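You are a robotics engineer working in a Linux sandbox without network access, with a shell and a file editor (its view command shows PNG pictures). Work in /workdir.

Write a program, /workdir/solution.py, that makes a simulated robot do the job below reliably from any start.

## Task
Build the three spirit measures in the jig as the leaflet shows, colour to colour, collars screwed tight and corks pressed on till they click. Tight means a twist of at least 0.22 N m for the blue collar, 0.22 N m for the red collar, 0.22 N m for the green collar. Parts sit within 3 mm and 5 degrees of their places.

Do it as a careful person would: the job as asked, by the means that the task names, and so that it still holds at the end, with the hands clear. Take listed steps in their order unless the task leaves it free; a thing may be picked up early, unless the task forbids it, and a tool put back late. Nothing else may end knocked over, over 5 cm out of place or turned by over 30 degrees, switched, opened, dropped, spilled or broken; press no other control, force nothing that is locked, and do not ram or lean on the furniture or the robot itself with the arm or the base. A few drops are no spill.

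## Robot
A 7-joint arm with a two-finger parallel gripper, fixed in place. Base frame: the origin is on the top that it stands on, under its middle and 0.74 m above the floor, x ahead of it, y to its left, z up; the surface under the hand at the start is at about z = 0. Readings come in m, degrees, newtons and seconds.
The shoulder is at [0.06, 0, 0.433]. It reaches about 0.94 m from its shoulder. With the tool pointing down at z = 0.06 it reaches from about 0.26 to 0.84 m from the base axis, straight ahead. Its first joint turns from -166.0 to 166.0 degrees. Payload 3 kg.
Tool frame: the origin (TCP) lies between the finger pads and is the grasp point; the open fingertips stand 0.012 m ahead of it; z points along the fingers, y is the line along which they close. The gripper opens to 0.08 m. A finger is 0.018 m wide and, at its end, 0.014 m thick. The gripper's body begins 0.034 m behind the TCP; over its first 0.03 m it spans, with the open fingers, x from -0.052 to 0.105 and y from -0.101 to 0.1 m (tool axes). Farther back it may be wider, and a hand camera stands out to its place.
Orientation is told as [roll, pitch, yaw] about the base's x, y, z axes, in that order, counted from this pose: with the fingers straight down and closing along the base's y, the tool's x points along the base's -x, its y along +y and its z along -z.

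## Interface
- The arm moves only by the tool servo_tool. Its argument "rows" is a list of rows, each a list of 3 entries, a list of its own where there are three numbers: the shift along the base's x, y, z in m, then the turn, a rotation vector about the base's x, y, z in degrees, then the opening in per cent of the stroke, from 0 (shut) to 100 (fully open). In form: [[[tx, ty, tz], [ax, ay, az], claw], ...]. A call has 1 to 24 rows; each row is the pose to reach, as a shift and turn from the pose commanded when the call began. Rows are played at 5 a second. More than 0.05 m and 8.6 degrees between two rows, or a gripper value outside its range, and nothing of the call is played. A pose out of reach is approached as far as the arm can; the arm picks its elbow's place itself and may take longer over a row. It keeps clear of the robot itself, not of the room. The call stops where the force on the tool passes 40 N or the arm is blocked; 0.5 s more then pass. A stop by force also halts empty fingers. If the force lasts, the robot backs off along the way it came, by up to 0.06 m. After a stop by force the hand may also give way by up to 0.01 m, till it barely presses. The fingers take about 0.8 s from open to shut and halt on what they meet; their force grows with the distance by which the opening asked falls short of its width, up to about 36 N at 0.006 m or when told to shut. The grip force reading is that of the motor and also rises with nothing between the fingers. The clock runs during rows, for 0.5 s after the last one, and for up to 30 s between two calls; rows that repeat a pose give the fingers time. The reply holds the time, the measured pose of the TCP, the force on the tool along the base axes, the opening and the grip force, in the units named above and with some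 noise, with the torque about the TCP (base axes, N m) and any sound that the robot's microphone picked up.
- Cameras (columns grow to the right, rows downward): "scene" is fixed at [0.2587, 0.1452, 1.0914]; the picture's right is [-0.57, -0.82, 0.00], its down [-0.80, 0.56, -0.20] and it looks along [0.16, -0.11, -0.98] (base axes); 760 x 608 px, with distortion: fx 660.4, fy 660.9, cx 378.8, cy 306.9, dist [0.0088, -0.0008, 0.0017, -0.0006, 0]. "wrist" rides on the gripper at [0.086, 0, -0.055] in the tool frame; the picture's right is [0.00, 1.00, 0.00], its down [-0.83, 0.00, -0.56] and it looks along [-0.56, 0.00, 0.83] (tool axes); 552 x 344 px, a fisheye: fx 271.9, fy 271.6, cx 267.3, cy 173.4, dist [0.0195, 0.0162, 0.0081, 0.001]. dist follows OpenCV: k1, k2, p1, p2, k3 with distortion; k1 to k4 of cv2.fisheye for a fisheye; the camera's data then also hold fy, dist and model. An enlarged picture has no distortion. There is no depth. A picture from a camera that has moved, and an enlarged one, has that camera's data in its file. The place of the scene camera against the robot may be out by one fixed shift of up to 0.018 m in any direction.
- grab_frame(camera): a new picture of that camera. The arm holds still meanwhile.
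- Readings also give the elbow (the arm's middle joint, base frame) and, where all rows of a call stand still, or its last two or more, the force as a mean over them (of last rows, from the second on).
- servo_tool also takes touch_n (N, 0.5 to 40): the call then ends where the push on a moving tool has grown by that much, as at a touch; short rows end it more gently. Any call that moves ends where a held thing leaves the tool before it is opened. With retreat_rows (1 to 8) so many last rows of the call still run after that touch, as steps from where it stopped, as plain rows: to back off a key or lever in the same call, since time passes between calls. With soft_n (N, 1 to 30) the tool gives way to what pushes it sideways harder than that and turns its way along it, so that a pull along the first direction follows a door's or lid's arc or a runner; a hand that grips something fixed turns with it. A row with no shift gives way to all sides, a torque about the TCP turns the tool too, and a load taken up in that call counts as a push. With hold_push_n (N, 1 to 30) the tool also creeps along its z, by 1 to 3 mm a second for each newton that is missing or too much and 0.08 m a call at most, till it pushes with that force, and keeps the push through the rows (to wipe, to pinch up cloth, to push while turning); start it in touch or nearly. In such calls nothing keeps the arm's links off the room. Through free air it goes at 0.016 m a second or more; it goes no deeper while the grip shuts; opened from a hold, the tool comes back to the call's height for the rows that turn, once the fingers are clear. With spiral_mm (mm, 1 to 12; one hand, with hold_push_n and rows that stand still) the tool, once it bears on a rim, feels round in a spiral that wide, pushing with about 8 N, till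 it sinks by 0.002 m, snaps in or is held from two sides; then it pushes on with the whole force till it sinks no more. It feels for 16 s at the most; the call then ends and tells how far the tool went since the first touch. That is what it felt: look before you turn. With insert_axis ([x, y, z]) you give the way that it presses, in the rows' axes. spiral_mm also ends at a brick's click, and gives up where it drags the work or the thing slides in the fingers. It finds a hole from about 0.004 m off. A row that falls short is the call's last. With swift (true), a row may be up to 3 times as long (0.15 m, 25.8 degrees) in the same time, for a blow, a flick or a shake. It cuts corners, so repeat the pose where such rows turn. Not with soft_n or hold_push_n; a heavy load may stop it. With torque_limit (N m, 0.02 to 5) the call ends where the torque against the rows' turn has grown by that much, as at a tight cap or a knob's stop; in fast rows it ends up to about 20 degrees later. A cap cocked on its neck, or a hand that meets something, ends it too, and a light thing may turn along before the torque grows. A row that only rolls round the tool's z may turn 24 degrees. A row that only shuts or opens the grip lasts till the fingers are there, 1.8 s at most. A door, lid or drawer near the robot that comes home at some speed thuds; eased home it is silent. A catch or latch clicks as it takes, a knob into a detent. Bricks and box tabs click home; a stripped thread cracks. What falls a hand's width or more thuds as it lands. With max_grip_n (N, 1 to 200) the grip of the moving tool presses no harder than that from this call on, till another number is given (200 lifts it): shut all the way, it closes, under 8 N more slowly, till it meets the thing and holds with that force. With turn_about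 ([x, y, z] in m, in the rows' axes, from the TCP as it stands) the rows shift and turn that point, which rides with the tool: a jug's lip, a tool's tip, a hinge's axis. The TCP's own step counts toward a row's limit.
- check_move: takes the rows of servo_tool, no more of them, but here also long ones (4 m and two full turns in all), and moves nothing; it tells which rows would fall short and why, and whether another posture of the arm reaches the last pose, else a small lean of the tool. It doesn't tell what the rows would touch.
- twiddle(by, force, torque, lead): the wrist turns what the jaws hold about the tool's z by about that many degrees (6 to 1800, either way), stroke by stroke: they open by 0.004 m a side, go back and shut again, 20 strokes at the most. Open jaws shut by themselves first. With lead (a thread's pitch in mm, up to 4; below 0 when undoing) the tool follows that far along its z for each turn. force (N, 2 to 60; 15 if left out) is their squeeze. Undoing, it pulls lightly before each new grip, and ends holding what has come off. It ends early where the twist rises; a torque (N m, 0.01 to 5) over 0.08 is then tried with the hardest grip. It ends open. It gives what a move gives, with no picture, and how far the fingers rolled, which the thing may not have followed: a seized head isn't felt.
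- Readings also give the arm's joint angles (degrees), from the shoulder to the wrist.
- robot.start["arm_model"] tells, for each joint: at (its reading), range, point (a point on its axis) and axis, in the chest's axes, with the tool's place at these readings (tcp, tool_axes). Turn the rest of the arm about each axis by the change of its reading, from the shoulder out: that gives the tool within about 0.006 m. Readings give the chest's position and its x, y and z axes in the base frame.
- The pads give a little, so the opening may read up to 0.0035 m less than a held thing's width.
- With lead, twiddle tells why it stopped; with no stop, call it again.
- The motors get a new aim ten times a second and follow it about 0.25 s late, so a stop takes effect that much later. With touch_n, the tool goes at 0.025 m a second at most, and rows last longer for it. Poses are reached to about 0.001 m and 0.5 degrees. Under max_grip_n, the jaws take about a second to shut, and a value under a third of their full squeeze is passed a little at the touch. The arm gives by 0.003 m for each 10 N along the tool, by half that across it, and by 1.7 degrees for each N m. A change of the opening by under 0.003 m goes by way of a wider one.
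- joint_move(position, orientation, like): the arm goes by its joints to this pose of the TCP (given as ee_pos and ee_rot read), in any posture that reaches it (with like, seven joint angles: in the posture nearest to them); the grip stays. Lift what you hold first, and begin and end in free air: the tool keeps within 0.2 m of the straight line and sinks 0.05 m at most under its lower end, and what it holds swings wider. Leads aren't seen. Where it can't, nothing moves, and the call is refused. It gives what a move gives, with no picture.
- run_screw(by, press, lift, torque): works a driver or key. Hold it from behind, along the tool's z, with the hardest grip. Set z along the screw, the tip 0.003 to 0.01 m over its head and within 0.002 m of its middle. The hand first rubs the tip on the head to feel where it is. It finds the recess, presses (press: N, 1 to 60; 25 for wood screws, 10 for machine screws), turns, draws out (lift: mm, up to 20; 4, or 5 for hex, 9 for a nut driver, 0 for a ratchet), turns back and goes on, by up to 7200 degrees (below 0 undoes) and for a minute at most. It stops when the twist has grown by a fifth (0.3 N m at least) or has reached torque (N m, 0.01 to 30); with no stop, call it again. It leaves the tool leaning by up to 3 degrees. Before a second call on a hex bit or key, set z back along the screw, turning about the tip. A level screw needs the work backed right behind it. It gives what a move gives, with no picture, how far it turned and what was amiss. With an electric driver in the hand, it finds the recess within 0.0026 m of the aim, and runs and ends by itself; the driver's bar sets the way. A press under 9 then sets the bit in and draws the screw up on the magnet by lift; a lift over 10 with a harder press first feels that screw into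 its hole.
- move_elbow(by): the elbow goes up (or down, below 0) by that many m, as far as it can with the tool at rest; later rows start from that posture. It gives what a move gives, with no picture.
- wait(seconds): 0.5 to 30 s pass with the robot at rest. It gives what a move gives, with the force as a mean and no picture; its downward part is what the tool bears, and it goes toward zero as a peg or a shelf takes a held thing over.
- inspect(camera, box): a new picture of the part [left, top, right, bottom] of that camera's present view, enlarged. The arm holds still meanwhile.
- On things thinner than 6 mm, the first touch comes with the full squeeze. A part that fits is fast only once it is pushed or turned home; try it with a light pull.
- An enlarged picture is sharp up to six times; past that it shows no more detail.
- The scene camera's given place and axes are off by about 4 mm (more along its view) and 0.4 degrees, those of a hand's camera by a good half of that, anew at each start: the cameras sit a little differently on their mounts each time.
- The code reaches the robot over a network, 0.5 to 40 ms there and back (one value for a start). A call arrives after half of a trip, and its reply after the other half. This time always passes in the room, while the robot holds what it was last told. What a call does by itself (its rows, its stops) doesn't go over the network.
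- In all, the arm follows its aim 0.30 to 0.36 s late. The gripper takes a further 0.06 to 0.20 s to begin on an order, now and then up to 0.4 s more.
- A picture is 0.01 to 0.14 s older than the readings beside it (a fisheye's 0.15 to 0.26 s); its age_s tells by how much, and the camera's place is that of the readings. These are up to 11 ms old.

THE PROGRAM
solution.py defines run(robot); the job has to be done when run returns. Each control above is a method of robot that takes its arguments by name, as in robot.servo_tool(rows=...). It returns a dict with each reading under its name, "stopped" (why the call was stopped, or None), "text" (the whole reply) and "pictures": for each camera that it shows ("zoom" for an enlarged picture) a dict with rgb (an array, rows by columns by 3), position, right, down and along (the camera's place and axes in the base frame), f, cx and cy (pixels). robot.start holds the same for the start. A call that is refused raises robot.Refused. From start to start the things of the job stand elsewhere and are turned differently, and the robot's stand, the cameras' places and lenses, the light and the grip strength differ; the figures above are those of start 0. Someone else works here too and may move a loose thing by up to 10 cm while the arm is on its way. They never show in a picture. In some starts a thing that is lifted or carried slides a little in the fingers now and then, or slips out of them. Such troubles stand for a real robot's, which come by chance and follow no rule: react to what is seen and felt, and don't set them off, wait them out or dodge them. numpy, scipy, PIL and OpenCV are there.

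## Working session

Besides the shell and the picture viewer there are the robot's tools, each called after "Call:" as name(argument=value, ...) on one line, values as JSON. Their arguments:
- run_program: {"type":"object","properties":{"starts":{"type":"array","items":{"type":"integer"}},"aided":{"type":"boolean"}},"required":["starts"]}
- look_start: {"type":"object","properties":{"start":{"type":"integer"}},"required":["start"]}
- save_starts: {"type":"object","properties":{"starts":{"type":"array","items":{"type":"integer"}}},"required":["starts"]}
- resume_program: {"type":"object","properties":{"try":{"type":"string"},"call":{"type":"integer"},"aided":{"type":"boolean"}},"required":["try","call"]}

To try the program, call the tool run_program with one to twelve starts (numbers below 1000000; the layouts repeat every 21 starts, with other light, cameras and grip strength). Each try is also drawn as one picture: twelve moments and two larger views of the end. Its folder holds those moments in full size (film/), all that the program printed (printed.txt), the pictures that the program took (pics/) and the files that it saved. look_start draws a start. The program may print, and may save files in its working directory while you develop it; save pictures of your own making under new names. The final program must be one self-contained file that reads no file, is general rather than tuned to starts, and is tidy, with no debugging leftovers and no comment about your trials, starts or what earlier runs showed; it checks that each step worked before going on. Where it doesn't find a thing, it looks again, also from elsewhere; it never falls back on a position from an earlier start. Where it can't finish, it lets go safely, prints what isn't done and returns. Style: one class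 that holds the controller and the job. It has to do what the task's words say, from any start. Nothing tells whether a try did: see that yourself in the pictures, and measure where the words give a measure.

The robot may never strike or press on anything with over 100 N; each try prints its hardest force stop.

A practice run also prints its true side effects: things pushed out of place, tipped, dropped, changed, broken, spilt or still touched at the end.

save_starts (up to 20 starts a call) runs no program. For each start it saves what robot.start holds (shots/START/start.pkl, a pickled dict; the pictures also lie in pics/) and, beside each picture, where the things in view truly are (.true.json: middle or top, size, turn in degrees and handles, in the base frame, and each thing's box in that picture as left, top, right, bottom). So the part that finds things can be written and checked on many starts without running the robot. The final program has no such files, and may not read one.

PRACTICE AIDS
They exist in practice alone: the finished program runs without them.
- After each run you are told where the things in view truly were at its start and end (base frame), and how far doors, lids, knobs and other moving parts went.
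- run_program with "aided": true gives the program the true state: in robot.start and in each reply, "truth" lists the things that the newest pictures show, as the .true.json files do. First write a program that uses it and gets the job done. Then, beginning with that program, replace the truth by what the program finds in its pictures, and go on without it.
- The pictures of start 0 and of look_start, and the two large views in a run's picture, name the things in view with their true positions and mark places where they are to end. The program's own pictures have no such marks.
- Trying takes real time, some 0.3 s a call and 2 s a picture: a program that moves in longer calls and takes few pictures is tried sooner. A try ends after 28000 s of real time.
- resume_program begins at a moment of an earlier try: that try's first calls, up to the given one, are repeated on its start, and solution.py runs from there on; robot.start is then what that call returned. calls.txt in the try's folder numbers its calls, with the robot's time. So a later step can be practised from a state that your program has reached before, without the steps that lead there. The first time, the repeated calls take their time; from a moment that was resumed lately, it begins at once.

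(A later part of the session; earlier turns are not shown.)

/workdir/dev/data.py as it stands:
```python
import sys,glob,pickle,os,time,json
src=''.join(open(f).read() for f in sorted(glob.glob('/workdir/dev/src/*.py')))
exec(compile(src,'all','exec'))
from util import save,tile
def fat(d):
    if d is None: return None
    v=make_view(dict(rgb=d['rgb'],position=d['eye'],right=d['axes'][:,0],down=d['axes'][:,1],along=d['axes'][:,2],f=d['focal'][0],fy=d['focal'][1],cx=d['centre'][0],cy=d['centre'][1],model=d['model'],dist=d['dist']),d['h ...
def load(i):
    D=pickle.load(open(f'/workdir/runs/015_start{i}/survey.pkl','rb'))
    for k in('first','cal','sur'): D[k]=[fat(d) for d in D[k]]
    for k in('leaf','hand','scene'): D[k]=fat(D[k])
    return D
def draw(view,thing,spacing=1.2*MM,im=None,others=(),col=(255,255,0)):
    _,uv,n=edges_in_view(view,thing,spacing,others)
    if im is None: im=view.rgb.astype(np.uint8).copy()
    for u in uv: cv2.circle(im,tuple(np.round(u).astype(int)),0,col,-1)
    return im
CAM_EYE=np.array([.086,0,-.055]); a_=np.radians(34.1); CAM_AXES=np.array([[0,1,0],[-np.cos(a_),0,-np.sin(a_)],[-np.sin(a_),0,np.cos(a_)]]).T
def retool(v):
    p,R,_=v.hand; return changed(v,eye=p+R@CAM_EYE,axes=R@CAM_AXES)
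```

```bash
cd /workdir/dev; cat src/60_looking*; cat t25.py; cat hooks.py; cat off.py
```

```text
    # ------------------------------------------------------------ looking

    def zoom(self, target, span):
        """An enlarged wrist picture, taken at rest, that shows about span to each side of the target."""
        self.note(self.robot.wait(seconds=0.7))
        target = (target - self.p) @ self.R
        half = self.lens.focal[X] * np.arctan(span / np.linalg.norm(target - self.lens.eye))
        half = np.clip(half, 30, self.lens.size[Y] / 2)
        middle = np.clip(project(self.lens, target), half, self.lens.size - half)
        box = [int(edge) for edge in (*(middle - half), *(middle + half))]
        view = make_view(self.robot.inspect(camera="wrist", box=box)["pictures"]["zoom"], (self.p, self.R, self.width))
        return remounted(changed(view, eye=self.p + self.R @ self.lens.eye, axes=self.R @ self.lens.axes), self.mount)

    def look_at(self, target, distance, span, slants=(0, 15, 30), bearings=range(0, 360, 30)):
        """A picture of the target from a distance, in a list that stays empty if the camera can't get there."""
        options = []
        for slant in slants:
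            for bearing in bearings:
                R = tool_axes(bearing, CAMERA_PITCH - slant)
                eye = target + distance * spin(Z, bearing) @ spin(Y, -slant) @ UP
                hidden = behind(self.stand, target + circle(0.05, 0.01, 0.04), eye).mean()
                cost = abs(slant - slants[0]) / 20 + 4 * hidden
                options.append(Record(path=[(eye - R @ self.lens.eye, R)], opening=self.width, cost=cost))
        ranked = [option for option in self.rank(options, wanted=0.06) if option.gap > 0.015]
        return [self.zoom(target, span)] if self.go_to_best(ranked) else []

    def look_round(self, target, distance, span, slants):
        """Pictures of the target from three sides, other ones each time; from farther off if there is no room."""
        views, first = [], self.random.uniform(0, 120)
        for further in (0, 0.08, 0.16):
            for side in (0, 120, 240) if len(views) < 2 else ():
                views += self.look_at(target, distance + further, span, slants, first + side + np.arange(0, 90, 20))
        return views

    def on_table(self, x, y, z=0.0):
        return self.jig.p + self.jig.R @ [x, y, z]

    def jig_bearings(self, *turns):
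        return heading(self.jig.R[:, X]) + np.array(turns)

    def find_jig(self):
        """Finds the jig in the scene picture, or else from elsewhere, and confirms it from above."""
        self.servo(np.r_[self.p[:Z], 0.45])
        for attempt in range(6):
            scene = make_view(self.robot.grab_frame(camera="scene")["pictures"]["scene"])
            guess = match_jig(scene)
            if guess.match < 0.55:
                wrist = make_view(self.robot.grab_frame(camera="wrist")["pictures"]["wrist"])
                guess = max(guess, match_jig(wrist), key=lambda jig: jig.match)
            if guess.match > 0.55:
                self.fixtures = [self.stand, placed(WALLS, guess.p, guess.R), placed(UNSEEN_PARTS, guess.p, guess.R)]
                aim = guess.p
            else:
                self.fixtures = [self.stand]
                aim = spin(Z, 25 * (-1) ** attempt) @ (scene.eye - scene.axes[:, Z] * scene.eye[Z] / scene.axes[Z, Z])
                aim = 0.42 * unit(aim)
            for view in self.look_at(aim, 0.5, 0.25):
                jig = match_jig(view)
                if jig.match > 0.5:
                    self.jig = fit_pose([view], jig, [5 * MM, 5 * MM, 0, 0, 0, 3], 8, 3 * MM, [self.stand])
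                    self.fixtures = [self.stand, placed(WALLS, jig.p, jig.R), placed(UNSEEN_PARTS, jig.p, jig.R)]
                    return view
        raise RuntimeError("the jig was not found")

    def find_leaflet(self):
        for turns in ((0, -25, 25), (-50, 50), (-90, 90)):
            for view in self.look_at(self.on_table(0.33, 0, 0.1), 0.5, 0.3, (30, 15), self.jig_bearings(*turns)):
                guesses = [placed(LEAFLET, self.on_table(0.26, 0), spin(Z, yaw) @ spin(Y, -LEAFLET_SLOPE))
                           for yaw in self.jig_bearings(*np.arange(-10, 10.1, 1.25))]
                leaflet = max((slide_over_table(view, guess, 0.11, 15 * MM) for guess in guesses), key=lambda g: g.match)
                if leaflet.match > 0.5:
                    return leaflet
        raise RuntimeError("the leaflet was not found")

    def survey(self, slants=(0, 15, 30)):
        """Pictures of the whole table from above."""
        views = []
        for x, y in SURVEY_AIMS:
            outward = self.on_table(x, y) - SHOULDER * [1, 1, 0]
            aim = self.on_table(x, y) + unit(outward) * max(0.24 - np.linalg.norm(outward), 0)
            views += self.look_at(aim, 0.46, 0.24, slants)
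        return views

    def calibrate(self, far_view):
        """Measures the jig's place and the camera's mount together, from all sides."""
        views = [far_view]
        for side, y in ((0, 0.04), (90, -0.04), (180, -0.04), (270, 0.04)):
            bearings = self.jig_bearings(side, side - 25, side + 25)
            views += (self.look_at(self.on_table(0, y), 0.2, 0.125, (25, 10), bearings)
                      or self.look_at(self.on_table(0, y), 0.33, 0.17, (15, 0, 30), bearings))
        others = [self.stand] + [part for part in self.loose if level_distance(part.p, self.jig.p) < 0.25]
        fit = fit_pose(views, self.jig, [6 * MM, 6 * MM, 0, 0, 0, 2, *MOUNT_DOUBT], 30, 2.5 * MM, others)
        if len(views) < 4 or fit.support < 0.5:
            raise RuntimeError("the jig could not be measured")
        self.fixtures[0] = self.jig = fit
        self.mount = fit.mount

    def take_stock(self):
        """Finds the jig, the leaflet and the parts."""
        self.loose, self.mount = [], np.zeros(6)
        far_view = self.find_jig()
        leaflet = self.find_leaflet()
        views = self.survey()
        self.fixtures = [self.jig, self.stand, placed(WALLS, self.jig.p, self.jig.R), leaflet]
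        self.count_standing(views)
        self.calibrate(far_view)
        self.count_standing([remounted(view, self.mount) for view in views])
        if self.missing_kinds():
            self.count_standing(self.survey((30, 15)))
        return True

    # ------------------------------------------------------------ keeping track of the parts

    def missing_kinds(self):
        known = [part.kind for part in self.parts() if part.sure]
        return [kind for kind, colours in LEAFLET_STEPS if known.count(kind) < len(colours)]

    def neighbours(self, part):
        """What may hide the part from a camera close by."""
        return [self.jig, self.stand] + [other for other in self.parts() if other is not part and other.sure
                                         and level_distance(other.p, part.p) < 0.17]

    def forget(self, part):
        self.loose = [other for other in self.loose if other is not part]

    def is_new(self, part):
        """Whether one of the part's kind is missing and no loose part is known to be where it is."""
        return part.kind in self.missing_kinds() and all(
            np.linalg.norm(centre_of(part) - centre_of(other)) > 0.02 for other in self.loose if other.sure)

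    def adopt(self, part):
        """Adds a part to the model, in place of the nearest of its kind that is in doubt."""
        doubtful = [other for other in self.loose if other.kind == part.kind and not other.sure]
        self.forget(min(doubtful, key=lambda other: level_distance(other.p, part.p), default=None))
        self.loose.append(part)

    def confirm_loose(self, views):
        """Corrects the places of the loose parts by the views; those that they fail to show stay on as doubtful."""
        scenery = self.fixtures + self.built()
        shifts = table_grid(*[steps_within(10 * MM, 1.2 * MM)] * 2).reshape(-1, 3)
        for part in self.loose:
            showing = views_of(part.p, views, scenery)
            if showing:
                part.sure = max(best_shift([view], part, shifts, 3 * MM, scenery).match for view in showing) > 0.35
                if part.sure and not part.studied:
                    part.p = best_shift(showing, part, shifts, 3 * MM, scenery).p

    def candidates(self, views, fallen):
        """What the views may show of the missing parts, likeliest first."""
        self.confirm_loose(views)
        kinds, scenery = self.missing_kinds(), self.fixtures + self.built()
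        views = [without(view, [self.jig, *(part for part in self.parts() if part.sure)]) for view in views]
        floor = table_grid(np.arange(-0.35, 0.46, 4 * MM), np.arange(-0.62, 0.62, 4 * MM), 0.012)
        spots = [*busy_spots(views, floor @ self.jig.R.T + self.jig.p, self.fixtures)]
        spots += [self.on_table(*spot) for spot in SPOTS_ON_JIG if fallen]
        found = []
        for spot in spots if kinds else ():
            showing = views_of(spot, views, self.fixtures)
            if showing:
                found.append(recognise(showing, spot, 0.026, scenery, kinds, fallen))
        return sorted(found, key=lambda part: -part.score)

    def count_standing(self, views):
        for part in self.candidates(views, fallen=False):
            if part.score > 0.45 and min(gap_to(part.p, fixture) for fixture in self.fixtures) > 5 * MM:
                if self.is_new(part):
                    self.adopt(part)

    def count_fallen(self, views, least_score=0.2):
        """Adds the missing parts that a close look confirms, however they lie."""
        for guess in self.candidates(views, fallen=True)[:4]:
            if guess.score > least_score and self.is_new(guess):
                part = self.study(guess)
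                if part.support > CONVINCING and self.is_new(part):
                    self.adopt(part)

    def study(self, guess):
        """A part at the pose that close pictures from several sides show."""
        others = self.neighbours(guess)
        self.loose.append(guess)
        try:
            views = self.look_round(centre_of(guess), 0.2, 0.04 + guess.shape.height / 2, (35, 20, 50))
        finally:
            self.forget(guess)
        if len(views) < 2:
            return changed(guess, support=0)
        part = search_pose(views, guess, 25 if guess.kind == "body" else 180, [11 * MM] * 3, others, floor=0)
        colour = colour_of([changed(part, view=view) for view in views], others)
        return make_part(part.kind, colour, part.p, part.R, support=part.support, studied=True)

from off import *
import re
cases=[]
for run in ('031_start25','031_start26','031_start27','031_start30','022_start1','022_start3','022_start7','025_start8'):
    step=None
    for l in open(f'/workdir/runs/{run}/log.txt'):
        m=re.search(r'===== (\w+) (\w+)',l)
        if m: step=(m[2],m[1]); qs={}
        m=re.search(r'way (fetch|deliver) \d+ cost.*\[(.*)\]',l)
        if m and step:
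            qs.setdefault(m[1],np.array(m[2].split(),float))
            if m[1]=='deliver':
                if 'fetch' in qs: cases.append((run,step,qs['fetch'],qs['deliver']))
                step=None
def setup(run,step,qa,qb):
    s=builder(run,*step); put(s,qa)
    part=min((p for p in s.loose if p.kind==step[0]),key=lambda p:level_distance(p.p,s.p))
    if level_distance(part.p,s.p)>0.02: return None
    s.forget(part); s.load=squeezed(s.grasp_option(part,s.R).load); s.width=KINDS[step[0]].width*MM
    if step[0]=='body': qb=lifted(qb,0.015)
    return s,qb
if __name__=='__main__':
  k=int(sys.argv[1]); n=[0]
  g0=gliding
  def gliding(*a): n[0]+=1; return g0(*a)
  for i,(run,step,qa,qb) in list(enumerate(cases))[k::2]:
    r=setup(run,step,qa,qb)
    if r is None: continue
    s,qb=r; n[0]=0; t=time.time(); c=s.carrying_route(qb); t=time.time()-t
    if c is None: print(i,run[4:],*step,'NONE',qa,qb.round(),'%.1fs'%t,flush=True); continue
    q=np.vstack(np.linspace(c[:-1],c[1:],3,False)); p,R,_=arm_pose(q); tilt=np.array([lean(r@s.load.R) for r in R])
    print(i,run[4:],*step,'tries',n[0],'n',len(c),'tilt %.1f'%tilt.max(),'zmax %.2f zmed %.2f'%(p[:,2].max(),np.median(p[:,2])),'stride %.0f'%joint_distance(c[1:],c[:-1]).max(),'bare %.2f'%(s.room_at(p*[1,1,0])>0.02).mean(),'%.1fs'%t,flush=True)


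# ======================= DEV HOOKS =======================
np.set_printoptions(suppress=True)
import pickle as _pk, time as _time, builtins as _bi, traceback as _tb, sys as _sys, os as _os
_LOG=open('log.txt','w'); _S=Record(n=0,k=0,t=0,t0=_time.time(),fits=[],cands=[],truth=[],turned=0,b=None,q=None)
def _log(*a): _bi.print(f'[{_S.n} {_S.t:.0f}]',*a,file=_LOG,flush=True)
def print(*a):
    _log(*a)
    if not INJECT or 'one' in a[0][:8] or 'built' in a[0]: _bi.print(*[str(x)[:200] for x in a])
class _Spy:
    def __init__(s,r): s.r=r; s.start=r.start; s.Refused=r.Refused
    def __getattr__(s,n):
        f=getattr(s.r,n)
        def g(**k):
            try: rep=f(**k)
            except s.r.Refused as e: _log('REFUSED',n,e,_S.q,np.round(k.get('like',0))); raise
            _S.n+=1; _S.t=rep.get('t',_S.t); _S.q=rep.get('joint angles')
            if n=='joint_move' and abs(np.array(rep['joint angles'])-k['like']).max()>12: _log('like',np.round(k['like']),rep['joint angles'])
            if rep.get('stopped') or rep.get('heard'): _log(n,'STOP',str(rep.get('stopped')).replace('the force on the tool changed by as much as was asked','touch')[:70].split(';')[0],rep.get('heard'),rep.get('ee_pos'),rep.get('contact_force'),rep.get('gripper_width'))
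            if rep.get('truth'): _S.truth=rep['truth'] if isinstance(rep['truth'],list) else rep['truth'].get('things',[])
            if n=='twiddle':
                _S.turned+=k['by']
                if 'rose' in rep['text']: _log('  twiddle',[l for l in rep['text'].split('\n') if 'rose' in l][0][:200],rep.get('ee_pos'))
            if 'short' in rep.get('text',''): _log(n,'SHORT',[l for l in rep['text'].split('\n') if 'short' in l],rep.get('joint angles'))
            return rep
        return g
_mv=make_view
def make_view(picture,hand=None):
    v=_mv(picture,hand); v.call=_S.n; return v
_fp=fit_pose
def _keep(views,thing,f,others,who,spacing):
    _S.k+=1; kind=getattr(thing,'kind','jig'); m=getattr(f,'mount',np.zeros(6))
    _log(f'    fit{_S.k:03d}',who,kind,'p',np.round(f.p*1e3,1),'d',np.round((f.p-thing.p)*1e3,1),'rot',np.round(turn_between(thing.R,f.R),1),'sup %.2f'%f.support,*( ['mount',np.round(m*[1e3,1e3,1e3,1,1,1],2)] if m.any() else []))
    ims=[]
    for v in views:
        _,uv,_n=edges_in_view(remounted(v,m),f,max(spacing,1.5*MM),others); im=v.rgb.astype(np.uint8).copy()
        for u in uv: cv2.circle(im,tuple(np.round(u).astype(int)),0,(255,255,0),-1)
        ims.append(im[:552,:552])
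    try: cv2.imwrite(f'fit{_S.k:03d}.jpg',np.hstack(ims)[:,:,::-1],[cv2.IMWRITE_JPEG_QUALITY,92])
    except Exception: pass
    _S.fits.append(dict(k=_S.k,who=who,views=[_slim(v) for v in views],init=_st(thing),fit=_st(f),others=[_st(o) for o in others if hasattr(o,'kind')],truth=_S.truth))
def fit_pose(views,thing,doubt,reach=10,spacing=1.2*MM,others=()):
    f=_fp(views,thing,doubt,reach,spacing,others); who=_sys._getframe(1).f_code.co_name
    if who=='fit_on_seat' and _sys._getframe(2).f_code.co_name=='glance_at': who='glance_at'
    if who not in('search_pose','<listcomp>'): _keep(views,thing,f,others,who,spacing)
    return f
_rec=recognise
def recognise(views,spot,radius,others,*a):
    r=_rec(views,spot,radius,others,*a)
    if _sys._getframe(1).f_code.co_name=='sight_part': _log('    recognise',r.kind,r.colour,'%.2f'%r.score,np.round((r.p-spot)*1e3,1))
    return r
_slim=lambda v:{**{k:x for k,x in vars(v).items() if k not in('rgb','smooth','grain')},'jpg':cv2.imencode('.jpg',v.rgb.astype(np.uint8),[cv2.IMWRITE_JPEG_QUALITY,93])[1].tobytes()}
_st=lambda t:{k:x for k,x in vars(t).items() if k in('kind','colour','p','R','support','mount','score','sure','studied')}
_desc=lambda p:f"{p.kind} {p.colour or ''} {np.round(centre_of(p)*1e3).astype(int).tolist()} lean {lean(p.R):.0f}"
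_sp=search_pose
def search_pose(views,part,spread,reach,others=(),**k):
    t=_time.process_time(); f=_sp(views,part,spread,reach,others,**k); who=_sys._getframe(1).f_code.co_name
    _keep(views,part,f,others,who,1.5*MM); _log('    search_pose',who,len(views),_desc(f),'sup %.2f'%f.support,'%.0fs'%(_time.process_time()-t)); _truth(f); return f
def _truth(f):
    for T in _S.truth:
        if np.linalg.norm(np.array(T['centre'])-centre_of(f))<0.04: _log('      truth',T['name'],T['centre'],'yaw',T.get('yaw'),'tilt',T.get('tilt'))
_ca=MeasureBuilder.candidates
def _c(s,views,fallen):
    t=_time.process_time(); before=_state(s); r=_ca(s,views,fallen); _S.cands.append(dict(views=[_slim(v) for v in views],fallen=fallen,state=before,truth=_S.truth))
    _log('    candidates',len(views),s.missing_kinds(),len(r),[_desc(p)+' %.2f'%p.score for p in r[:4 if fallen else 0]],'lowest',[round(float(p.score),2) for p in r[16:22]],'unsure',[_desc(p) for p in s.loose if not p.sure],'%.0fs'%(_time.process_time()-t)); return r
MeasureBuilder.candidates=_c
_ts=MeasureBuilder.take_stock
def _t(s):
    r=_ts(s); _S.seed=int(abs(s.loose[0].p[0])*1e3); _log('loose',len(s.loose),[(p.kind,p.colour,np.round(p.p[:2]*1e3).astype(int).tolist(),round(float(p.score),2)) for p in s.loose]); return r
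MeasureBuilder.take_stock=_t
_lg=MeasureBuilder.let_go
def _l(s):
    _log('  let go',_desc(s.carried()),'force',s.reply['contact_force'],'w',s.width); _lg(s)
MeasureBuilder.let_go=_l
_tw=MeasureBuilder.tighten
def _w(s,c):
    n=_S.turned; r=_tw(s,c); _log('  turned',_S.turned-n); return r
MeasureBuilder.tighten=_w
_gb=MeasureBuilder.go_to_best
def _g(s,ranked):
    w=_gb(s,ranked); who=_sys._getframe(1).f_code.co_name
    if w is None: _log('    no way',who,len(ranked))
    elif who!='look_at': _log('    way',who,len(ranked),'cost %.1f gap %.0f'%(w.cost,w.gap*1e3),'tilt %.0f'%lean(-w.path[0][1]),'fall %.0f'%(getattr(w,'fall',0)*1e3),np.round(w.joints).astype(int))
    return w
MeasureBuilder.go_to_best=_g
_bo=MeasureBuilder.back_off
def _b(s):
    for cam in('wrist',): cv2.imwrite(f'setback{_S.n}_{cam}.jpg',s.robot.grab_frame(camera=cam)['pictures'][cam]['rgb'][:,:,::-1])
    _log('    at',np.round(s.p,3),s.width); _bo(s)
MeasureBuilder.back_off=_b
def _state(s):
    def enc(t):
        d={k:x for k,x in vars(t).items() if k not in('shape','view','second')}; d['shape']=next(n for n,x in {**globals(),**SHAPES}.items() if x is t.shape); return d
    return dict(fixtures=[enc(f) for f in s.fixtures],loose=[enc(f) for f in s.loose],stacks={c:[enc(f) for f in v] for c,v in s.stacks.items()},load=s.load and enc(s.load),stray=s.stray and enc(s.stray),mount=s.mount,lens=(s.lens.eye,s.lens.axes),opening=s.opening)
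def _restore(s,D):
    dec=lambda d:Record(**{**d,'shape':{**globals(),**SHAPES}[d['shape']]})
    s.fixtures=[dec(f) for f in D['fixtures']]; s.jig=s.fixtures[0]; s.stand=s.fixtures[1]; s.loose=[dec(f) for f in D['loose']]; s.stacks={c:[dec(f) for f in v] for c,v in D['stacks'].items()}
    s.load=D.get('load') and dec(D['load']); s.stray=D.get('stray') and dec(D['stray'])
    s.mount=D['mount'][:6]; [(vars(p).setdefault('sure',True),vars(p).setdefault('studied',False)) for p in s.parts()]; s.lens=changed(s.lens,eye=D['lens'][0],axes=D['lens'][1]); s.opening=D['opening']
_ap=MeasureBuilder.add_part; _STATES={}
def _a(s,kind,colour):
    if RESUME and _S.skip:
        if (kind,colour)!=(RESUME[1][0],RESUME[1][1].split(':')[0]): return True
        _S.skip=False
    _STATES[kind,colour]=(_S.n,_state(s)); _log('=====',colour,kind,'call',_S.n)
    _S.tries=0; _S.drop=None
    if INJECT.get('seed') and not _S.nodrop:
        g=np.random.default_rng([INJECT['seed'],_S.seed,list(KINDS).index(kind),COLOURS.index(colour)])
        if g.uniform()<INJECT.get(kind,INJECT['p']): _S.drop=g.uniform(*INJECT.get('u',(-0.1,1.25)))
    _S.nodrop=False; t=_S.t; u=_S.drop; r=_ap(s,kind,colour)
    if u is not None or _S.tries>1 or not r: _log('RESULT',colour,kind,'drop',u and round(u,2),'ok' if r else 'FAILED','attempts',_S.tries,'%.0fs'%(_S.t-t))
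    _dump()
    if (kind,colour)==INJECT.get('last'): raise SystemError('end of experiment')
    return r
_ad=MeasureBuilder.advance
def _adv(s,kind,colour):
    _S.tries+=1; _STATES[kind,f'{colour}:{_S.tries}']=(_S.n,_state(s)); _log('  -- attempt',_S.tries,'call',_S.n); return _ad(s,kind,colour)
MeasureBuilder.advance=_adv
def _drop(s):
    _S.drop=None; _log('  DROP',_desc(s.carried())); s.robot.servo_tool(rows=[[[0,0,0],[0,0,0],min(100,(s.width+0.007)/0.0008)]]*4); s.set_opening(0)
    _log('  did not drop',s.width)
_fo=MeasureBuilder.follow
def _f(s,chain):
    if s.load is not None and _S.drop is not None and _S.drop<1.12:
        L=np.r_[0,np.cumsum(joint_distance(chain[1:],chain[:-1]))]; x=np.clip(_S.drop,0,1)*L[-1]
        q=np.array([np.interp(x,L,chain[:,j]) for j in range(7)])
        if x>0: _fo(s,np.vstack([chain[L<x],q]))
        _drop(s); return False
    return _fo(s,chain)
MeasureBuilder.follow=_f
_lo=MeasureBuilder.lower
def _lw(s,way):
    if _S.drop is not None:
        (a,R),(b,_)=way.path[0],way.path[-1]; s.move(a+(b-a)*(_S.drop-1.12)/0.13*0.5,R); _drop(s)
    return _lo(s,way)
MeasureBuilder.lower=_lw
def _dump(): _pk.dump(dict(fits=_S.fits,states=_STATES,cands=_S.cands),open('dev.pkl','wb'))
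MeasureBuilder.add_part=_a
RESUME=None; INJECT={}; _S.drop=None; _S.seed=0
#RESUME#
_S.skip=True; _S.nodrop=bool(RESUME) and ':' in RESUME[1][1]
if RESUME:
    _S.n=RESUME[0]; MeasureBuilder.take_stock=lambda s:_restore(s,_pk.loads(RESUME[2]))
def run(robot):
    try:
        b=MeasureBuilder(_Spy(robot))
        (EXPERIMENT(b) if 'EXPERIMENT' in globals() else b.run())
    except Exception as e:
        _log(_tb.format_exc()); _bi.print('EXC',_S.n,repr(e),_tb.extract_tb(e.__traceback__)[-1][1:3])
    finally:
        _dump(); _bi.print('real %.0f s cpu %.0f'%(_time.time()-_S.t0,_time.process_time()))
from data import *
np.set_printoptions(precision=3,suppress=True,linewidth=200)
def builder(run,kind,colour):
    n,D=pickle.load(open(f'/workdir/runs/{run}/dev.pkl','rb'))['states'][kind,colour]
    s=MeasureBuilder.__new__(MeasureBuilder); s.random=np.random.default_rng(1); s.load=None
    dec=lambda d:Record(**{**d,'shape':{**globals(),**SHAPES}[d['shape']]})
    s.fixtures=[dec(f) for f in D['fixtures']]; s.jig=s.fixtures[0]; s.stand=s.fixtures[1]; s.loose=[dec(f) for f in D['loose']]; s.stacks={c:[dec(f) for f in v] for c,v in D['stacks'].items()}
    s.mount=D['mount'][:6]; s.stray=None; [(vars(p).setdefault('sure',True),vars(p).setdefault('studied',False)) for p in s.parts()]; s.lens=Record(eye=D['lens'][0],axes=D['lens'][1]); s.opening=D['opening']; s.width=s.opening
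    s.joints=np.array([0,10,0,140,0,30,-45.])
    return s
def put(s,q):
    s.joints=np.array(q,float); (s.p,),(s.R,),_=arm_pose(s.joints[None])
_b=builder
def builder(*a):
    s=_b(*a); return s
from PIL import Image
def refat(run,v):
    rgb=cv2.imdecode(np.frombuffer(v['jpg'],np.uint8),1); return fat({**v,'rgb':rgb})
mk=lambda d:make_part(d['kind'],d['colour'],d['p'],d['R'])
def fits(pattern,who):
    for path in sorted(glob.glob(f'/workdir/runs/{pattern}/dev.pkl')):
        run=path.split('/')[-2]
        for F in pickle.load(open(path,'rb'))['fits']:
            if F['who']==who:
                try: yield run,F,[refat(run,v) for v in F['views']],[mk(o) for o in F['others']]
                except (FileNotFoundError,KeyError) as e: pass
```

```bash
cd /workdir/dev; cat src/10_* src/40_*
```

```text
"""Builds three spirit measures in their jig, in the order of the leaflet.

Lengths are in metres and angles in degrees; the tables of shapes are in millimetres.
"""

from functools import cache
from types import SimpleNamespace as Record

import cv2
import numpy as np
from scipy.ndimage import maximum_filter
from scipy.optimize import least_squares
from scipy.sparse.csgraph import shortest_path
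from scipy.spatial import cKDTree
from scipy.spatial.transform import Rotation

MM = 1e-3
X, Y, Z = 0, 1, 2
UP = np.array([0.0, 0.0, 1.0])
ORIGIN = np.zeros(3)
UPRIGHT = np.eye(3)
FINGERS_DOWN = np.diag([-1.0, 1.0, -1.0])


# ---------------------------------------------------------------- geometry

def unit(v):
    return v / (np.linalg.norm(v, axis=-1, keepdims=True) + 1e-12)


def turn(vector):
    return Rotation.from_rotvec(vector, degrees=True).as_matrix()


def turn_between(start, end):
    return Rotation.from_matrix(end @ start.T).as_rotvec(degrees=True)


def spin(axis, degrees):
    """Rotations about one coordinate axis, for one angle or an array of them."""
    angle = np.radians(degrees)
    i, j = (axis + 1) % 3, (axis + 2) % 3
    R = np.zeros(np.shape(angle) + (3, 3))
    R[..., axis, axis] = 1
    R[..., i, i] = R[..., j, j] = np.cos(angle)
    R[..., j, i] = np.sin(angle)
    R[..., i, j] = -np.sin(angle)
    return R


def heading(direction):
    return np.degrees(np.arctan2(direction[Y], direction[X]))


def lean(R):
    return np.degrees(np.arccos(np.clip(R[Z, Z], -1, 1)))


def tool_axes(yaw, tilt=0):
    """Fingers down and closing level; a positive tilt raises the camera's side."""
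    return spin(Z, yaw) @ spin(Y, tilt) @ FINGERS_DOWN


def aligning(start, end):
    """The smallest rotation that takes one direction to another."""
    axis = np.cross(start, end)
    return turn(unit(axis) * np.degrees(np.arctan2(np.linalg.norm(axis), start @ end)))


def directions(step):
    """Directions spread evenly over the sphere, about step apart."""
    count = int(4 * np.pi / np.radians(step) ** 2)
    z, around = np.linspace(1, -1, 2 * count + 1)[1::2], np.arange(count) * np.pi * (3 - np.sqrt(5))
    return np.column_stack([np.sqrt(1 - z * z) * np.cos(around), np.sqrt(1 - z * z) * np.sin(around), z])


def steps_within(reach, step):
    return np.arange(-int(reach / step), int(reach / step) + 1) * step


def table_grid(xs, ys, z=0.0):
    return np.stack(np.broadcast_arrays(xs[:, None], ys[None, :], z), -1)


def level_distance(a, b):
    return np.linalg.norm((a - b)[..., :Z], axis=-1)


def gap_to_boxes(points, boxes):
    """Signed distance from each point to the nearest of some axis-aligned boxes."""
    gap = np.full(points.shape[:-1], np.inf)
    for low, high in boxes:
        d = np.array([np.maximum(low[i] - points[..., i], points[..., i] - high[i]) for i in (X, Y, Z)])
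        gap = np.minimum(gap, np.linalg.norm(np.maximum(d, 0), axis=0) + np.minimum(d.max(axis=0), 0))
    return gap


def behind_boxes(points, eye, boxes):
    hidden = np.zeros(points.shape[:-1], bool)
    inverse = 1 / (eye - points + 1e-12)
    for low, high in boxes:
        a, b = (low - points) * inverse, (high - points) * inverse
        enter, leave = np.minimum(a, b).max(-1), np.maximum(a, b).min(-1)
        hidden |= (enter < leave) & (leave > 0) & (enter < 1)
    return hidden


def box_edges(box):
    for axis in range(3):
        a, b = (axis + 1) % 3, (axis + 2) % 3
        for i, j in np.ndindex(2, 2):
            edge = box.copy()
            edge[:, a], edge[:, b] = box[i, a], box[j, b]
            yield edge


def along_line(start, end, spacing):
    count = int(np.linalg.norm(end - start) / spacing) + 2
    return np.linspace(start, end, count)


def circle(radius, z, spacing):
    a = np.linspace(0, 2 * np.pi, int(2 * np.pi * radius / spacing) + 4, endpoint=False)
    return np.column_stack([radius * np.cos(a), radius * np.sin(a), np.full_like(a, z)])


# ---------------------------------------------------------------- shapes

def make_shape(profile=None, boxes=(), marks=(), clear=False, edged=True):
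    """A solid: a (radius, height) profile turned about z, boxes, and lines printed on it."""
    shape = Record(profile=None, boxes=[np.array(box, float) * MM for box in boxes], clear=clear)
    edges = [edge for box in shape.boxes for edge in box_edges(box)]
    shape.lines = (edges if edged else []) + [np.array(mark, float) * MM for mark in marks]
    skin = [along_line(*edge, 12 * MM) for edge in edges]
    if profile is not None:
        shape.profile = np.array(profile, float) * MM
        shape.radius, shape.height = shape.profile.max(axis=0)
        section = np.zeros((1800, 260), np.uint8)
        cv2.fillPoly(section, [np.round(np.array(profile) * 10 + 10).astype(np.int32)], 1)
        shape.section = cv2.erode(section, np.ones((5, 5), np.uint8)).astype(bool)
        for start, end in zip(shape.profile[1:-1], shape.profile[2:]):
            skin += [circle(r, z, 7 * MM) for r, z in along_line(start, end, 10 * MM)[:-1]]
    shape.skin = np.vstack(skin)
    return shape


def body_shape(top):
    profile = [(0, 0), (15, 0), (15, 8.7), (11.4, 8.7), (11.4, 40), (20, 48.6), (20, 58.1), (14.5, 58.1),
               (14.5, 71.2), (12.55, 74.2), (3.8, 74.2), (3.8, top - 1.3), (2.4, top), (0, top)]
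    return make_shape(profile, [[(15, -3.8, 0), (43.8, 3.8, 6.9)], [(-43.8, -3.8, 0), (-15, 3.8, 6.9)]])


def jig_shape():
    boxes, marks = [[(-64, -151.7, 0), (49.5, 151.7, 8)]], []
    for y in SOCKET_Y.values():
        boxes.append([(-32, y - 29, 8), (32, y + 29, 21.9)])
        label = [(-61.2, y - 42.5, 8), (-48, y - 42.5, 8), (-48, y + 42.5, 8), (-61.2, y + 42.5, 8)]
        marks += zip(label, label[1:])
    return make_shape(None, boxes, marks)


def finger_boxes(width):
    half, boxes = width / MM / 2, []
    for inner, outer, back, front, depth in ((0, 15, -10, 12, 9), (3, 22, -22, -6, 10), (5, 27, -36, -18, 11)):
        boxes.append([(-depth, half + inner, back), (depth, half + outer, front)])
        boxes.append([(-depth, -half - outer, back), (depth, -half - inner, front)])
    return np.array(boxes) * MM


def hand_boxes(width):
    """The gripper in the tool frame."""
    return np.concatenate([HOUSING, CAMERA, finger_boxes(width)])


@cache
def hand_skin(width):
    return np.vstack([along_line(*edge, 15 * MM) for box in hand_boxes(width) for edge in box_edges(box)])


def changed(record, **fields):
    return Record(**{**vars(record), **fields})


def by_cost(options):
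    return sorted(options, key=lambda option: option.cost)


def placed(shape, p, R, **more):
    return Record(shape=shape, p=np.array(p, float), R=R, **more)


def skin_of(thing):
    return thing.shape.skin @ thing.R.T + thing.p


def gap_to(points, fixture):
    return gap_to_boxes((points - fixture.p) @ fixture.R, fixture.shape.boxes)


HOUSING = np.array([[(-22, -102, -125), (22, 105, -34)], [(-53, -20, -83), (-20, 20, -44)],
                    [(-34, -34, -110), (34, 34, -86)], [(-47, -47, -170), (47, 47, -103)],
                    [(-62, -95, -145), (62, -30, -103)]]) * MM
CAMERA = np.array([[(72, -14, -81), (96, 14, -49)], [(90, -14, -76), (106, 14, -58)],
                   [(28, -7, -103), (82, 7, -66)]]) * MM
SOCKET_Y = {"blue": 95, "red": 0, "green": -95}
JIG = jig_shape()
JIG_FLOOR, JIG_TOP = 8 * MM, 22 * MM
SHAPES = {
    "body": body_shape(149.2),
    "seal": make_shape([(15.05, 0), (19.6, 0), (19.6, 7.3), (15.05, 7.3)]),
    "plunger": make_shape([(4.5, 0), (11.5, 0), (11.5, 3.9), (7.5, 3.9), (7.5, 25.9), (4.5, 25.9)]),
    "tube": make_shape([(15.15, 0), (18, 0), (18, 44), (15.15, 44)], clear=True),
    "spacer": make_shape([(11, 0), (14.85, 0), (14.85, 6), (18, 6), (18, 21), (11, 21)]),
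    "collar": make_shape([(4.4, 0), (21.9, 0), (21.9, 11.1), (17, 14), (4.4, 14)]),
    "cork": make_shape([(4.4, 0), (12.5, 0), (12.5, 8), (10.5, 8), (9.2, 30), (4.4, 30)]),
}
TALL_BODY = body_shape(164.2)
BODY_WITHOUT_BAR = make_shape(SHAPES["body"].profile / MM)
FINISHED_MEASURES = make_shape(None, [[(-20, y - 20, 0), (20, y + 20, 175)] for y in SOCKET_Y.values()])
SHEET = [(3, -210, 0), (3, 210, 0), (300, 210, 0), (300, -210, 0)]
LEAFLET = make_shape(None, [[(0, -212, -180), (302, 212, 0)]], zip(SHEET, SHEET[1:] + SHEET[:1]), edged=False)
LEAFLET_SLOPE = 61.5
ROBOT_STAND = make_shape(None, [[(-108, -108, 0), (108, 108, 70)], [(-200, -131, 69), (147, 215, 101)],
                                [(-100, -95, 100), (135, 95, 200)], [(-5, -65, 200), (125, 65, 480)],
                                [(-200, 130, 100), (-120, 210, 1500)]])
WALLS = make_shape(None, [[(470, -900, 0), (900, 900, 1500)], [(-500, 630, 0), (900, 900, 1500)],
                          [(-500, -900, 0), (900, -630, 1500)]])
UNSEEN_PARTS = make_shape(None, [[(-300, -630, 0), (470, 630, 170)], [(330, -300, 0), (470, 300, 280)]])


# ---------------------------------------------------------------- the parts

COLOURS = tuple(SOCKET_Y)
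LEAFLET_STEPS = [("body", COLOURS), ("seal", COLOURS), ("plunger", COLOURS), ("tube", COLOURS),
                 ("spacer", ("red",)), ("collar", COLOURS), ("cork", COLOURS)]

# In millimetres. grip: the height at which the pads take the part; width: between the pads there;
# centre: the middle of its bulk; seat: its height on the body; lying: how far its axis leans when it has toppled;
# entry: how far over its seat a part with a wide bore begins to fit; proud: how far over its seat it may stop at first;
# paint: rings (radius, height) on it that have one of its tints; badge: rings in the colour of its measure.
KINDS = {
    "body": Record(grip=118, width=7.6, centre=45, seat=0, lying=(84, 96, 108), entry=15, proud=0,
                   paint=[(17, 58.1), (20, 53)], tints=COLOURS, badge=[(17, 58.1), (20, 53)]),
    "seal": Record(grip=3.6, width=39.2, centre=3.6, seat=59, lying=(90,), entry=16, proud=0,
                   paint=[(17.3, 7.3), (19.6, 3.6)], tints=("orange",), badge=None),
    "plunger": Record(grip=21, width=15, centre=13, seat=74.2, lying=(100,), entry=None, proud=0,
                      paint=[(6, 25.9), (7.5, 15)], tints=("pale",), badge=None),
    "tube": Record(grip=40, width=36, centre=22, seat=67, lying=(90,), entry=8, proud=0,
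                   paint=[(16.5, 44)], tints=("pale",), badge=None),
    "spacer": Record(grip=18, width=36, centre=11, seat=104.8, lying=(90,), entry=7, proud=0,
                     paint=[(14.5, 21), (18, 13)], tints=("pale",), badge=None),
    "collar": Record(grip=6, width=43.8, centre=7, seat=111, lying=(90,), entry=None, proud=5,
                     paint=[(12, 14), (12, 0)], tints=COLOURS, badge=[(12, 14), (12, 0)]),
    "cork": Record(grip=19, width=19.8, centre=15, seat=125.5, lying=(98,), entry=None, proud=7,
                   paint=[(6.8, 30), (9.8, 20)], tints=("tan",), badge=[(11.2, 8), (12.4, 8), (12.5, 4)]),
}
SAME_BOTH_WAYS = ("seal", "tube")
SPACER_RISE = 15 * MM
ASKEW = 0.3

# Log ratios against the table (red over green, blue over yellow): washed out by glare, and at their richest.
TINTS = {"pale": [(-0.03, 0.08), (-0.12, 0.27)], "tan": [(0.1, -0.2), (0.18, -0.35)],
         "orange": [(0.4, -0.42), (0.6, -1.0)], "red": [(0.35, -0.07), (1.3, -0.6)],
         "green": [(-0.22, 0.09), (-0.85, -0.08)], "blue": [(-0.16, 0.45), (-0.65, 1.15)]}
# The directions in which a tint tells for each colour; neither the table nor a cork's tan leans along any of them.
HUES = {"blue": (0.2, 0.7), "red": (0.89, 0.46), "green": (-0.89, -0.46)}


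def make_part(kind, colour, p, R, **more):
    shape = TALL_BODY if (kind, colour) == ("body", "red") else SHAPES[kind]
    part = placed(shape, p, R, kind=kind, colour=colour if KINDS[kind].badge else None, sure=True, studied=False)
    return changed(part, **more)


def name_of(part):
    return part.kind, part.colour


def centre_of(part):
    return part.p + part.R[:, Z] * KINDS[part.kind].centre * MM


def turned(part, R):
    """The part with other axes and the same centre."""
    return changed(part, R=R, p=centre_of(part) - R[:, Z] * KINDS[part.kind].centre * MM)


def held(part, p, R):
    """The part in the frame of a tool at that pose."""
    return changed(part, p=(part.p - p) @ R, R=R.T @ part.R, tries=0)


def squeezed(load):
    """A load as the closing fingers leave it: midway between them and, unless far askew, square to them."""
    axis = load.R[:, Z]
    if abs(axis[Y]) < ASKEW:
        load = turned(load, aligning(axis, unit(axis * [1, 0, 1])) @ load.R)
    return changed(load, p=load.p - centre_of(load) * [0, 1, 0])


def uprightings(load):
    """Tilts and heights at which to let go of a load over the table, best first.

    It should have little to fall and be nearly upright or, as a step on the way there, on its side.
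    """
    hand = hand_skin(FULL_OPENING)
    margins = np.where(hand[:, Z] > -25 * MM, 1.5 * MM, 5 * MM)
    poses = []
    for tilt in range(-45, 101, 3):
        R = tool_axes(0, tilt)
        resting = -(skin_of(load) @ R[Z]).min()
        height = max(resting - MM, (margins - hand @ R[Z]).max(), 0.08 + TOOL_LENGTH * R[Z, Z])
        slant = lean(R @ load.R)
        cost = min((slant / 25) ** 2, 8 + ((slant + 5 - KINDS[load.kind].lying[0]) / 6) ** 2)
        poses.append(Record(tilt=tilt, height=height, cost=cost + ((height - resting) / 0.008) ** 2))
    return by_cost(poses)


def sits_on(fit, seat, proud=0.0):
    """Whether a part is on its seat, or no more than proud above it."""
    swing = turn_between(seat.R, fit.R)
    square = fit.kind != "body" or abs((swing[Z] + 90) % 180 - 90) < 5
    level = np.degrees(np.arccos(min(fit.R[:, Z] @ seat.R[:, Z], 1))) < 4
    return square and level and level_distance(fit.p, seat.p) < 2.5 * MM and -3 * MM < (fit.p - seat.p)[Z] < proud + 2.2 * MM


def rest_poses(kind, spot, fallen):
    """The ways in which a part can rest on a level surface, with its centre over the spot."""
    part = placed(BODY_WITHOUT_BAR if kind == "body" else SHAPES[kind], spot, UPRIGHT, kind=kind)
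    axes = [UPRIGHT]
    if fallen:
        yaws = range(0, 180 if kind in SAME_BOTH_WAYS else 360, 10 if kind == "body" else 15)
        axes += [spin(Z, yaw) @ spin(Y, tilt) for yaw in yaws for tilt in KINDS[kind].lying]
        axes += [spin(Y, 180)] * (kind not in ("body", *SAME_BOTH_WAYS))
    for R in axes:
        pose = turned(part, R)
        yield changed(pose, p=pose.p + UP * (spot[Z] - skin_of(pose)[:, Z].min()))


def tints_on(view, part, rings, others):
    """The tints, against the table, of the visible points of some rings on the part."""
    on_part = np.vstack([circle(radius * MM, z * MM, 1.5 * MM) for radius, z in rings]) @ part.R.T + part.p
    on_table = np.vstack([circle(radius, 0, 4 * MM) for radius in (0.035, 0.07)]) + centre_of(part) * [1, 1, 0]
    on_part, on_table = (points[in_sight(view, points, [part, *others])] for points in (on_part, on_table))
    if min(len(on_part), len(on_table)) < 3:
        return np.zeros((1, 2))
    on_part, on_table = (np.log(sample(view.rgb, project(view, points)) + 8) for points in (on_part, on_table))
    red, green, blue = (on_part - np.median(on_table, axis=0)).T
    return np.column_stack([red - green, blue - (red + green) / 2])


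def paint_misfit(view, part, others):
    """How far the part's tint in the view is from all those that its kind can have."""
    tint = np.median(tints_on(view, part, KINDS[part.kind].paint, others), axis=0)
    faint, rich = np.array([TINTS[name] for name in KINDS[part.kind].tints]).transpose(1, 0, 2)
    share = np.clip(((tint - faint) * (rich - faint)).sum(1) / ((rich - faint) ** 2).sum(1), 0, 1)
    return np.linalg.norm(tint - faint - share[:, None] * (rich - faint), axis=1).min()


def colour_of(sightings, others):
    """The colour of the measure that a part belongs to, from its poses in some views; None if it goes with any."""
    badge = KINDS[sightings[0].kind].badge
    if badge is None:
        return None
    tints = np.vstack([tints_on(sighting.view, sighting, badge, others) for sighting in sightings])
    return max(COLOURS, key=lambda colour: np.percentile(tints @ HUES[colour], 85))


def with_bar_found(views, body, others):
    rolls = [changed(body, R=body.R @ spin(Z, roll)) for roll in range(0, 180, 4)]
    return max((best_shift(views, roll, ORIGIN[None], 3 * MM, others) for roll in rolls), key=lambda roll: roll.match)


def recognise(views, spot, radius, others, kinds=KINDS, fallen=False):
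    """The resting part that explains best what the views show near a spot."""
    best = Record(score=-np.inf)
    for kind in kinds:
        tall = kind == "body"
        for guess in rest_poses(kind, spot, fallen):
            sightings = []
            for view in views:
                found = slide_over_table(view, guess, radius + 0.015 * tall, 3 * MM, () if fallen else others)
                if found.match > best.score - 0.3:
                    found.match -= 1.5 * max(paint_misfit(view, found, others) - 0.06, 0)
                sightings.append(changed(found, view=view))
            sightings = sorted(sightings, key=lambda sighting: -sighting.match)[:2]
            discord = np.clip(np.linalg.norm(sightings[0].p - sightings[-1].p) / 0.04 - 0.25, 0, 0.15)
            score = np.mean([sighting.match for sighting in sightings]) - discord + 0.08 * tall
            if score > best.score:
                best = changed(sightings[0], score=score, sightings=sightings)
    part = make_part(best.kind, colour_of(best.sightings, others), best.p, best.R, score=best.score)
    return with_bar_found([best.view], part, others) if best.kind == "body" else part


def search_pose(views, part, spread, reach, others=(), floor=-np.inf):
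    """The part at the best supported pose over the floor, with its axis within spread and its centre within reach."""
    coarse = [without(shrunk(view, part.p, MM), others) for view in views]
    shifts = np.stack(np.meshgrid(*[steps_within(far, 2.2 * MM) for far in reach]), -1).reshape(-1, 3)
    axes = directions(5 if part.kind == "body" else min(13, spread / 3))
    guesses = []
    for axis in axes[axes @ part.R[:, Z] >= np.cos(np.radians(spread))]:
        guess = turned(part, aligning(part.R[:, Z], axis) @ part.R)
        least = [-np.inf, -np.inf, floor - skin_of(guess)[:, Z].min()]
        guesses.append(best_shift(coarse, guess, np.maximum(shifts, least), 4 * MM))
    guesses = sorted(guesses, key=lambda guess: -guess.match)[:8]
    if part.kind == "body":
        guesses = [with_bar_found(coarse, guess, others) for guess in guesses[:3]]
    pixels = 3 * MM / pixel_size(views[0], part.p)
    best = best_supported([fit_pose(views, guess, [2 * MM] * 3 + [6] * 3, max(pixels, 6), others=others)
                           for guess in [part, *guesses]])
    return turned(best, best.R @ spin(Y, 180)) if best.kind in SAME_BOTH_WAYS and best.R[:, Z] @ part.R[:, Z] < 0 else best


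def busy_spots(views, floor, fixtures):
    """Points of a grid on the table round which the views show edges of many directions."""
    free = np.all([gap_to(floor, fixture) > 8 * MM for fixture in fixtures], axis=0)
    total, count = 0, 0
    for view in views:
        seen = (in_sight(view, floor, fixtures) & free).astype(np.float32)
        grain = sample(view.grain, project(view, floor)) * seen[..., None]
        straight = np.linalg.norm(cv2.GaussianBlur(grain, (0, 0), 3.5), axis=-1)
        total = total + seen * (cv2.GaussianBlur(np.linalg.norm(grain, axis=-1), (0, 0), 3.5) - straight)
        count = count + seen
    busy = cv2.GaussianBlur(total / np.maximum(count, 1), (0, 0), 2)
    return floor[(busy == maximum_filter(busy, 9)) & (busy > 0.12)] * [1, 1, 0]


def views_of(spot, views, others):
    """Up to three views that show the surface round a spot, nearest first."""
    ring = spot + circle(0.025, 0.02, 0.02)
    return sorted((view for view in views if in_sight(view, ring, others).mean() > 0.75),
                  key=lambda view: np.linalg.norm(view.eye - spot))[:3]
```

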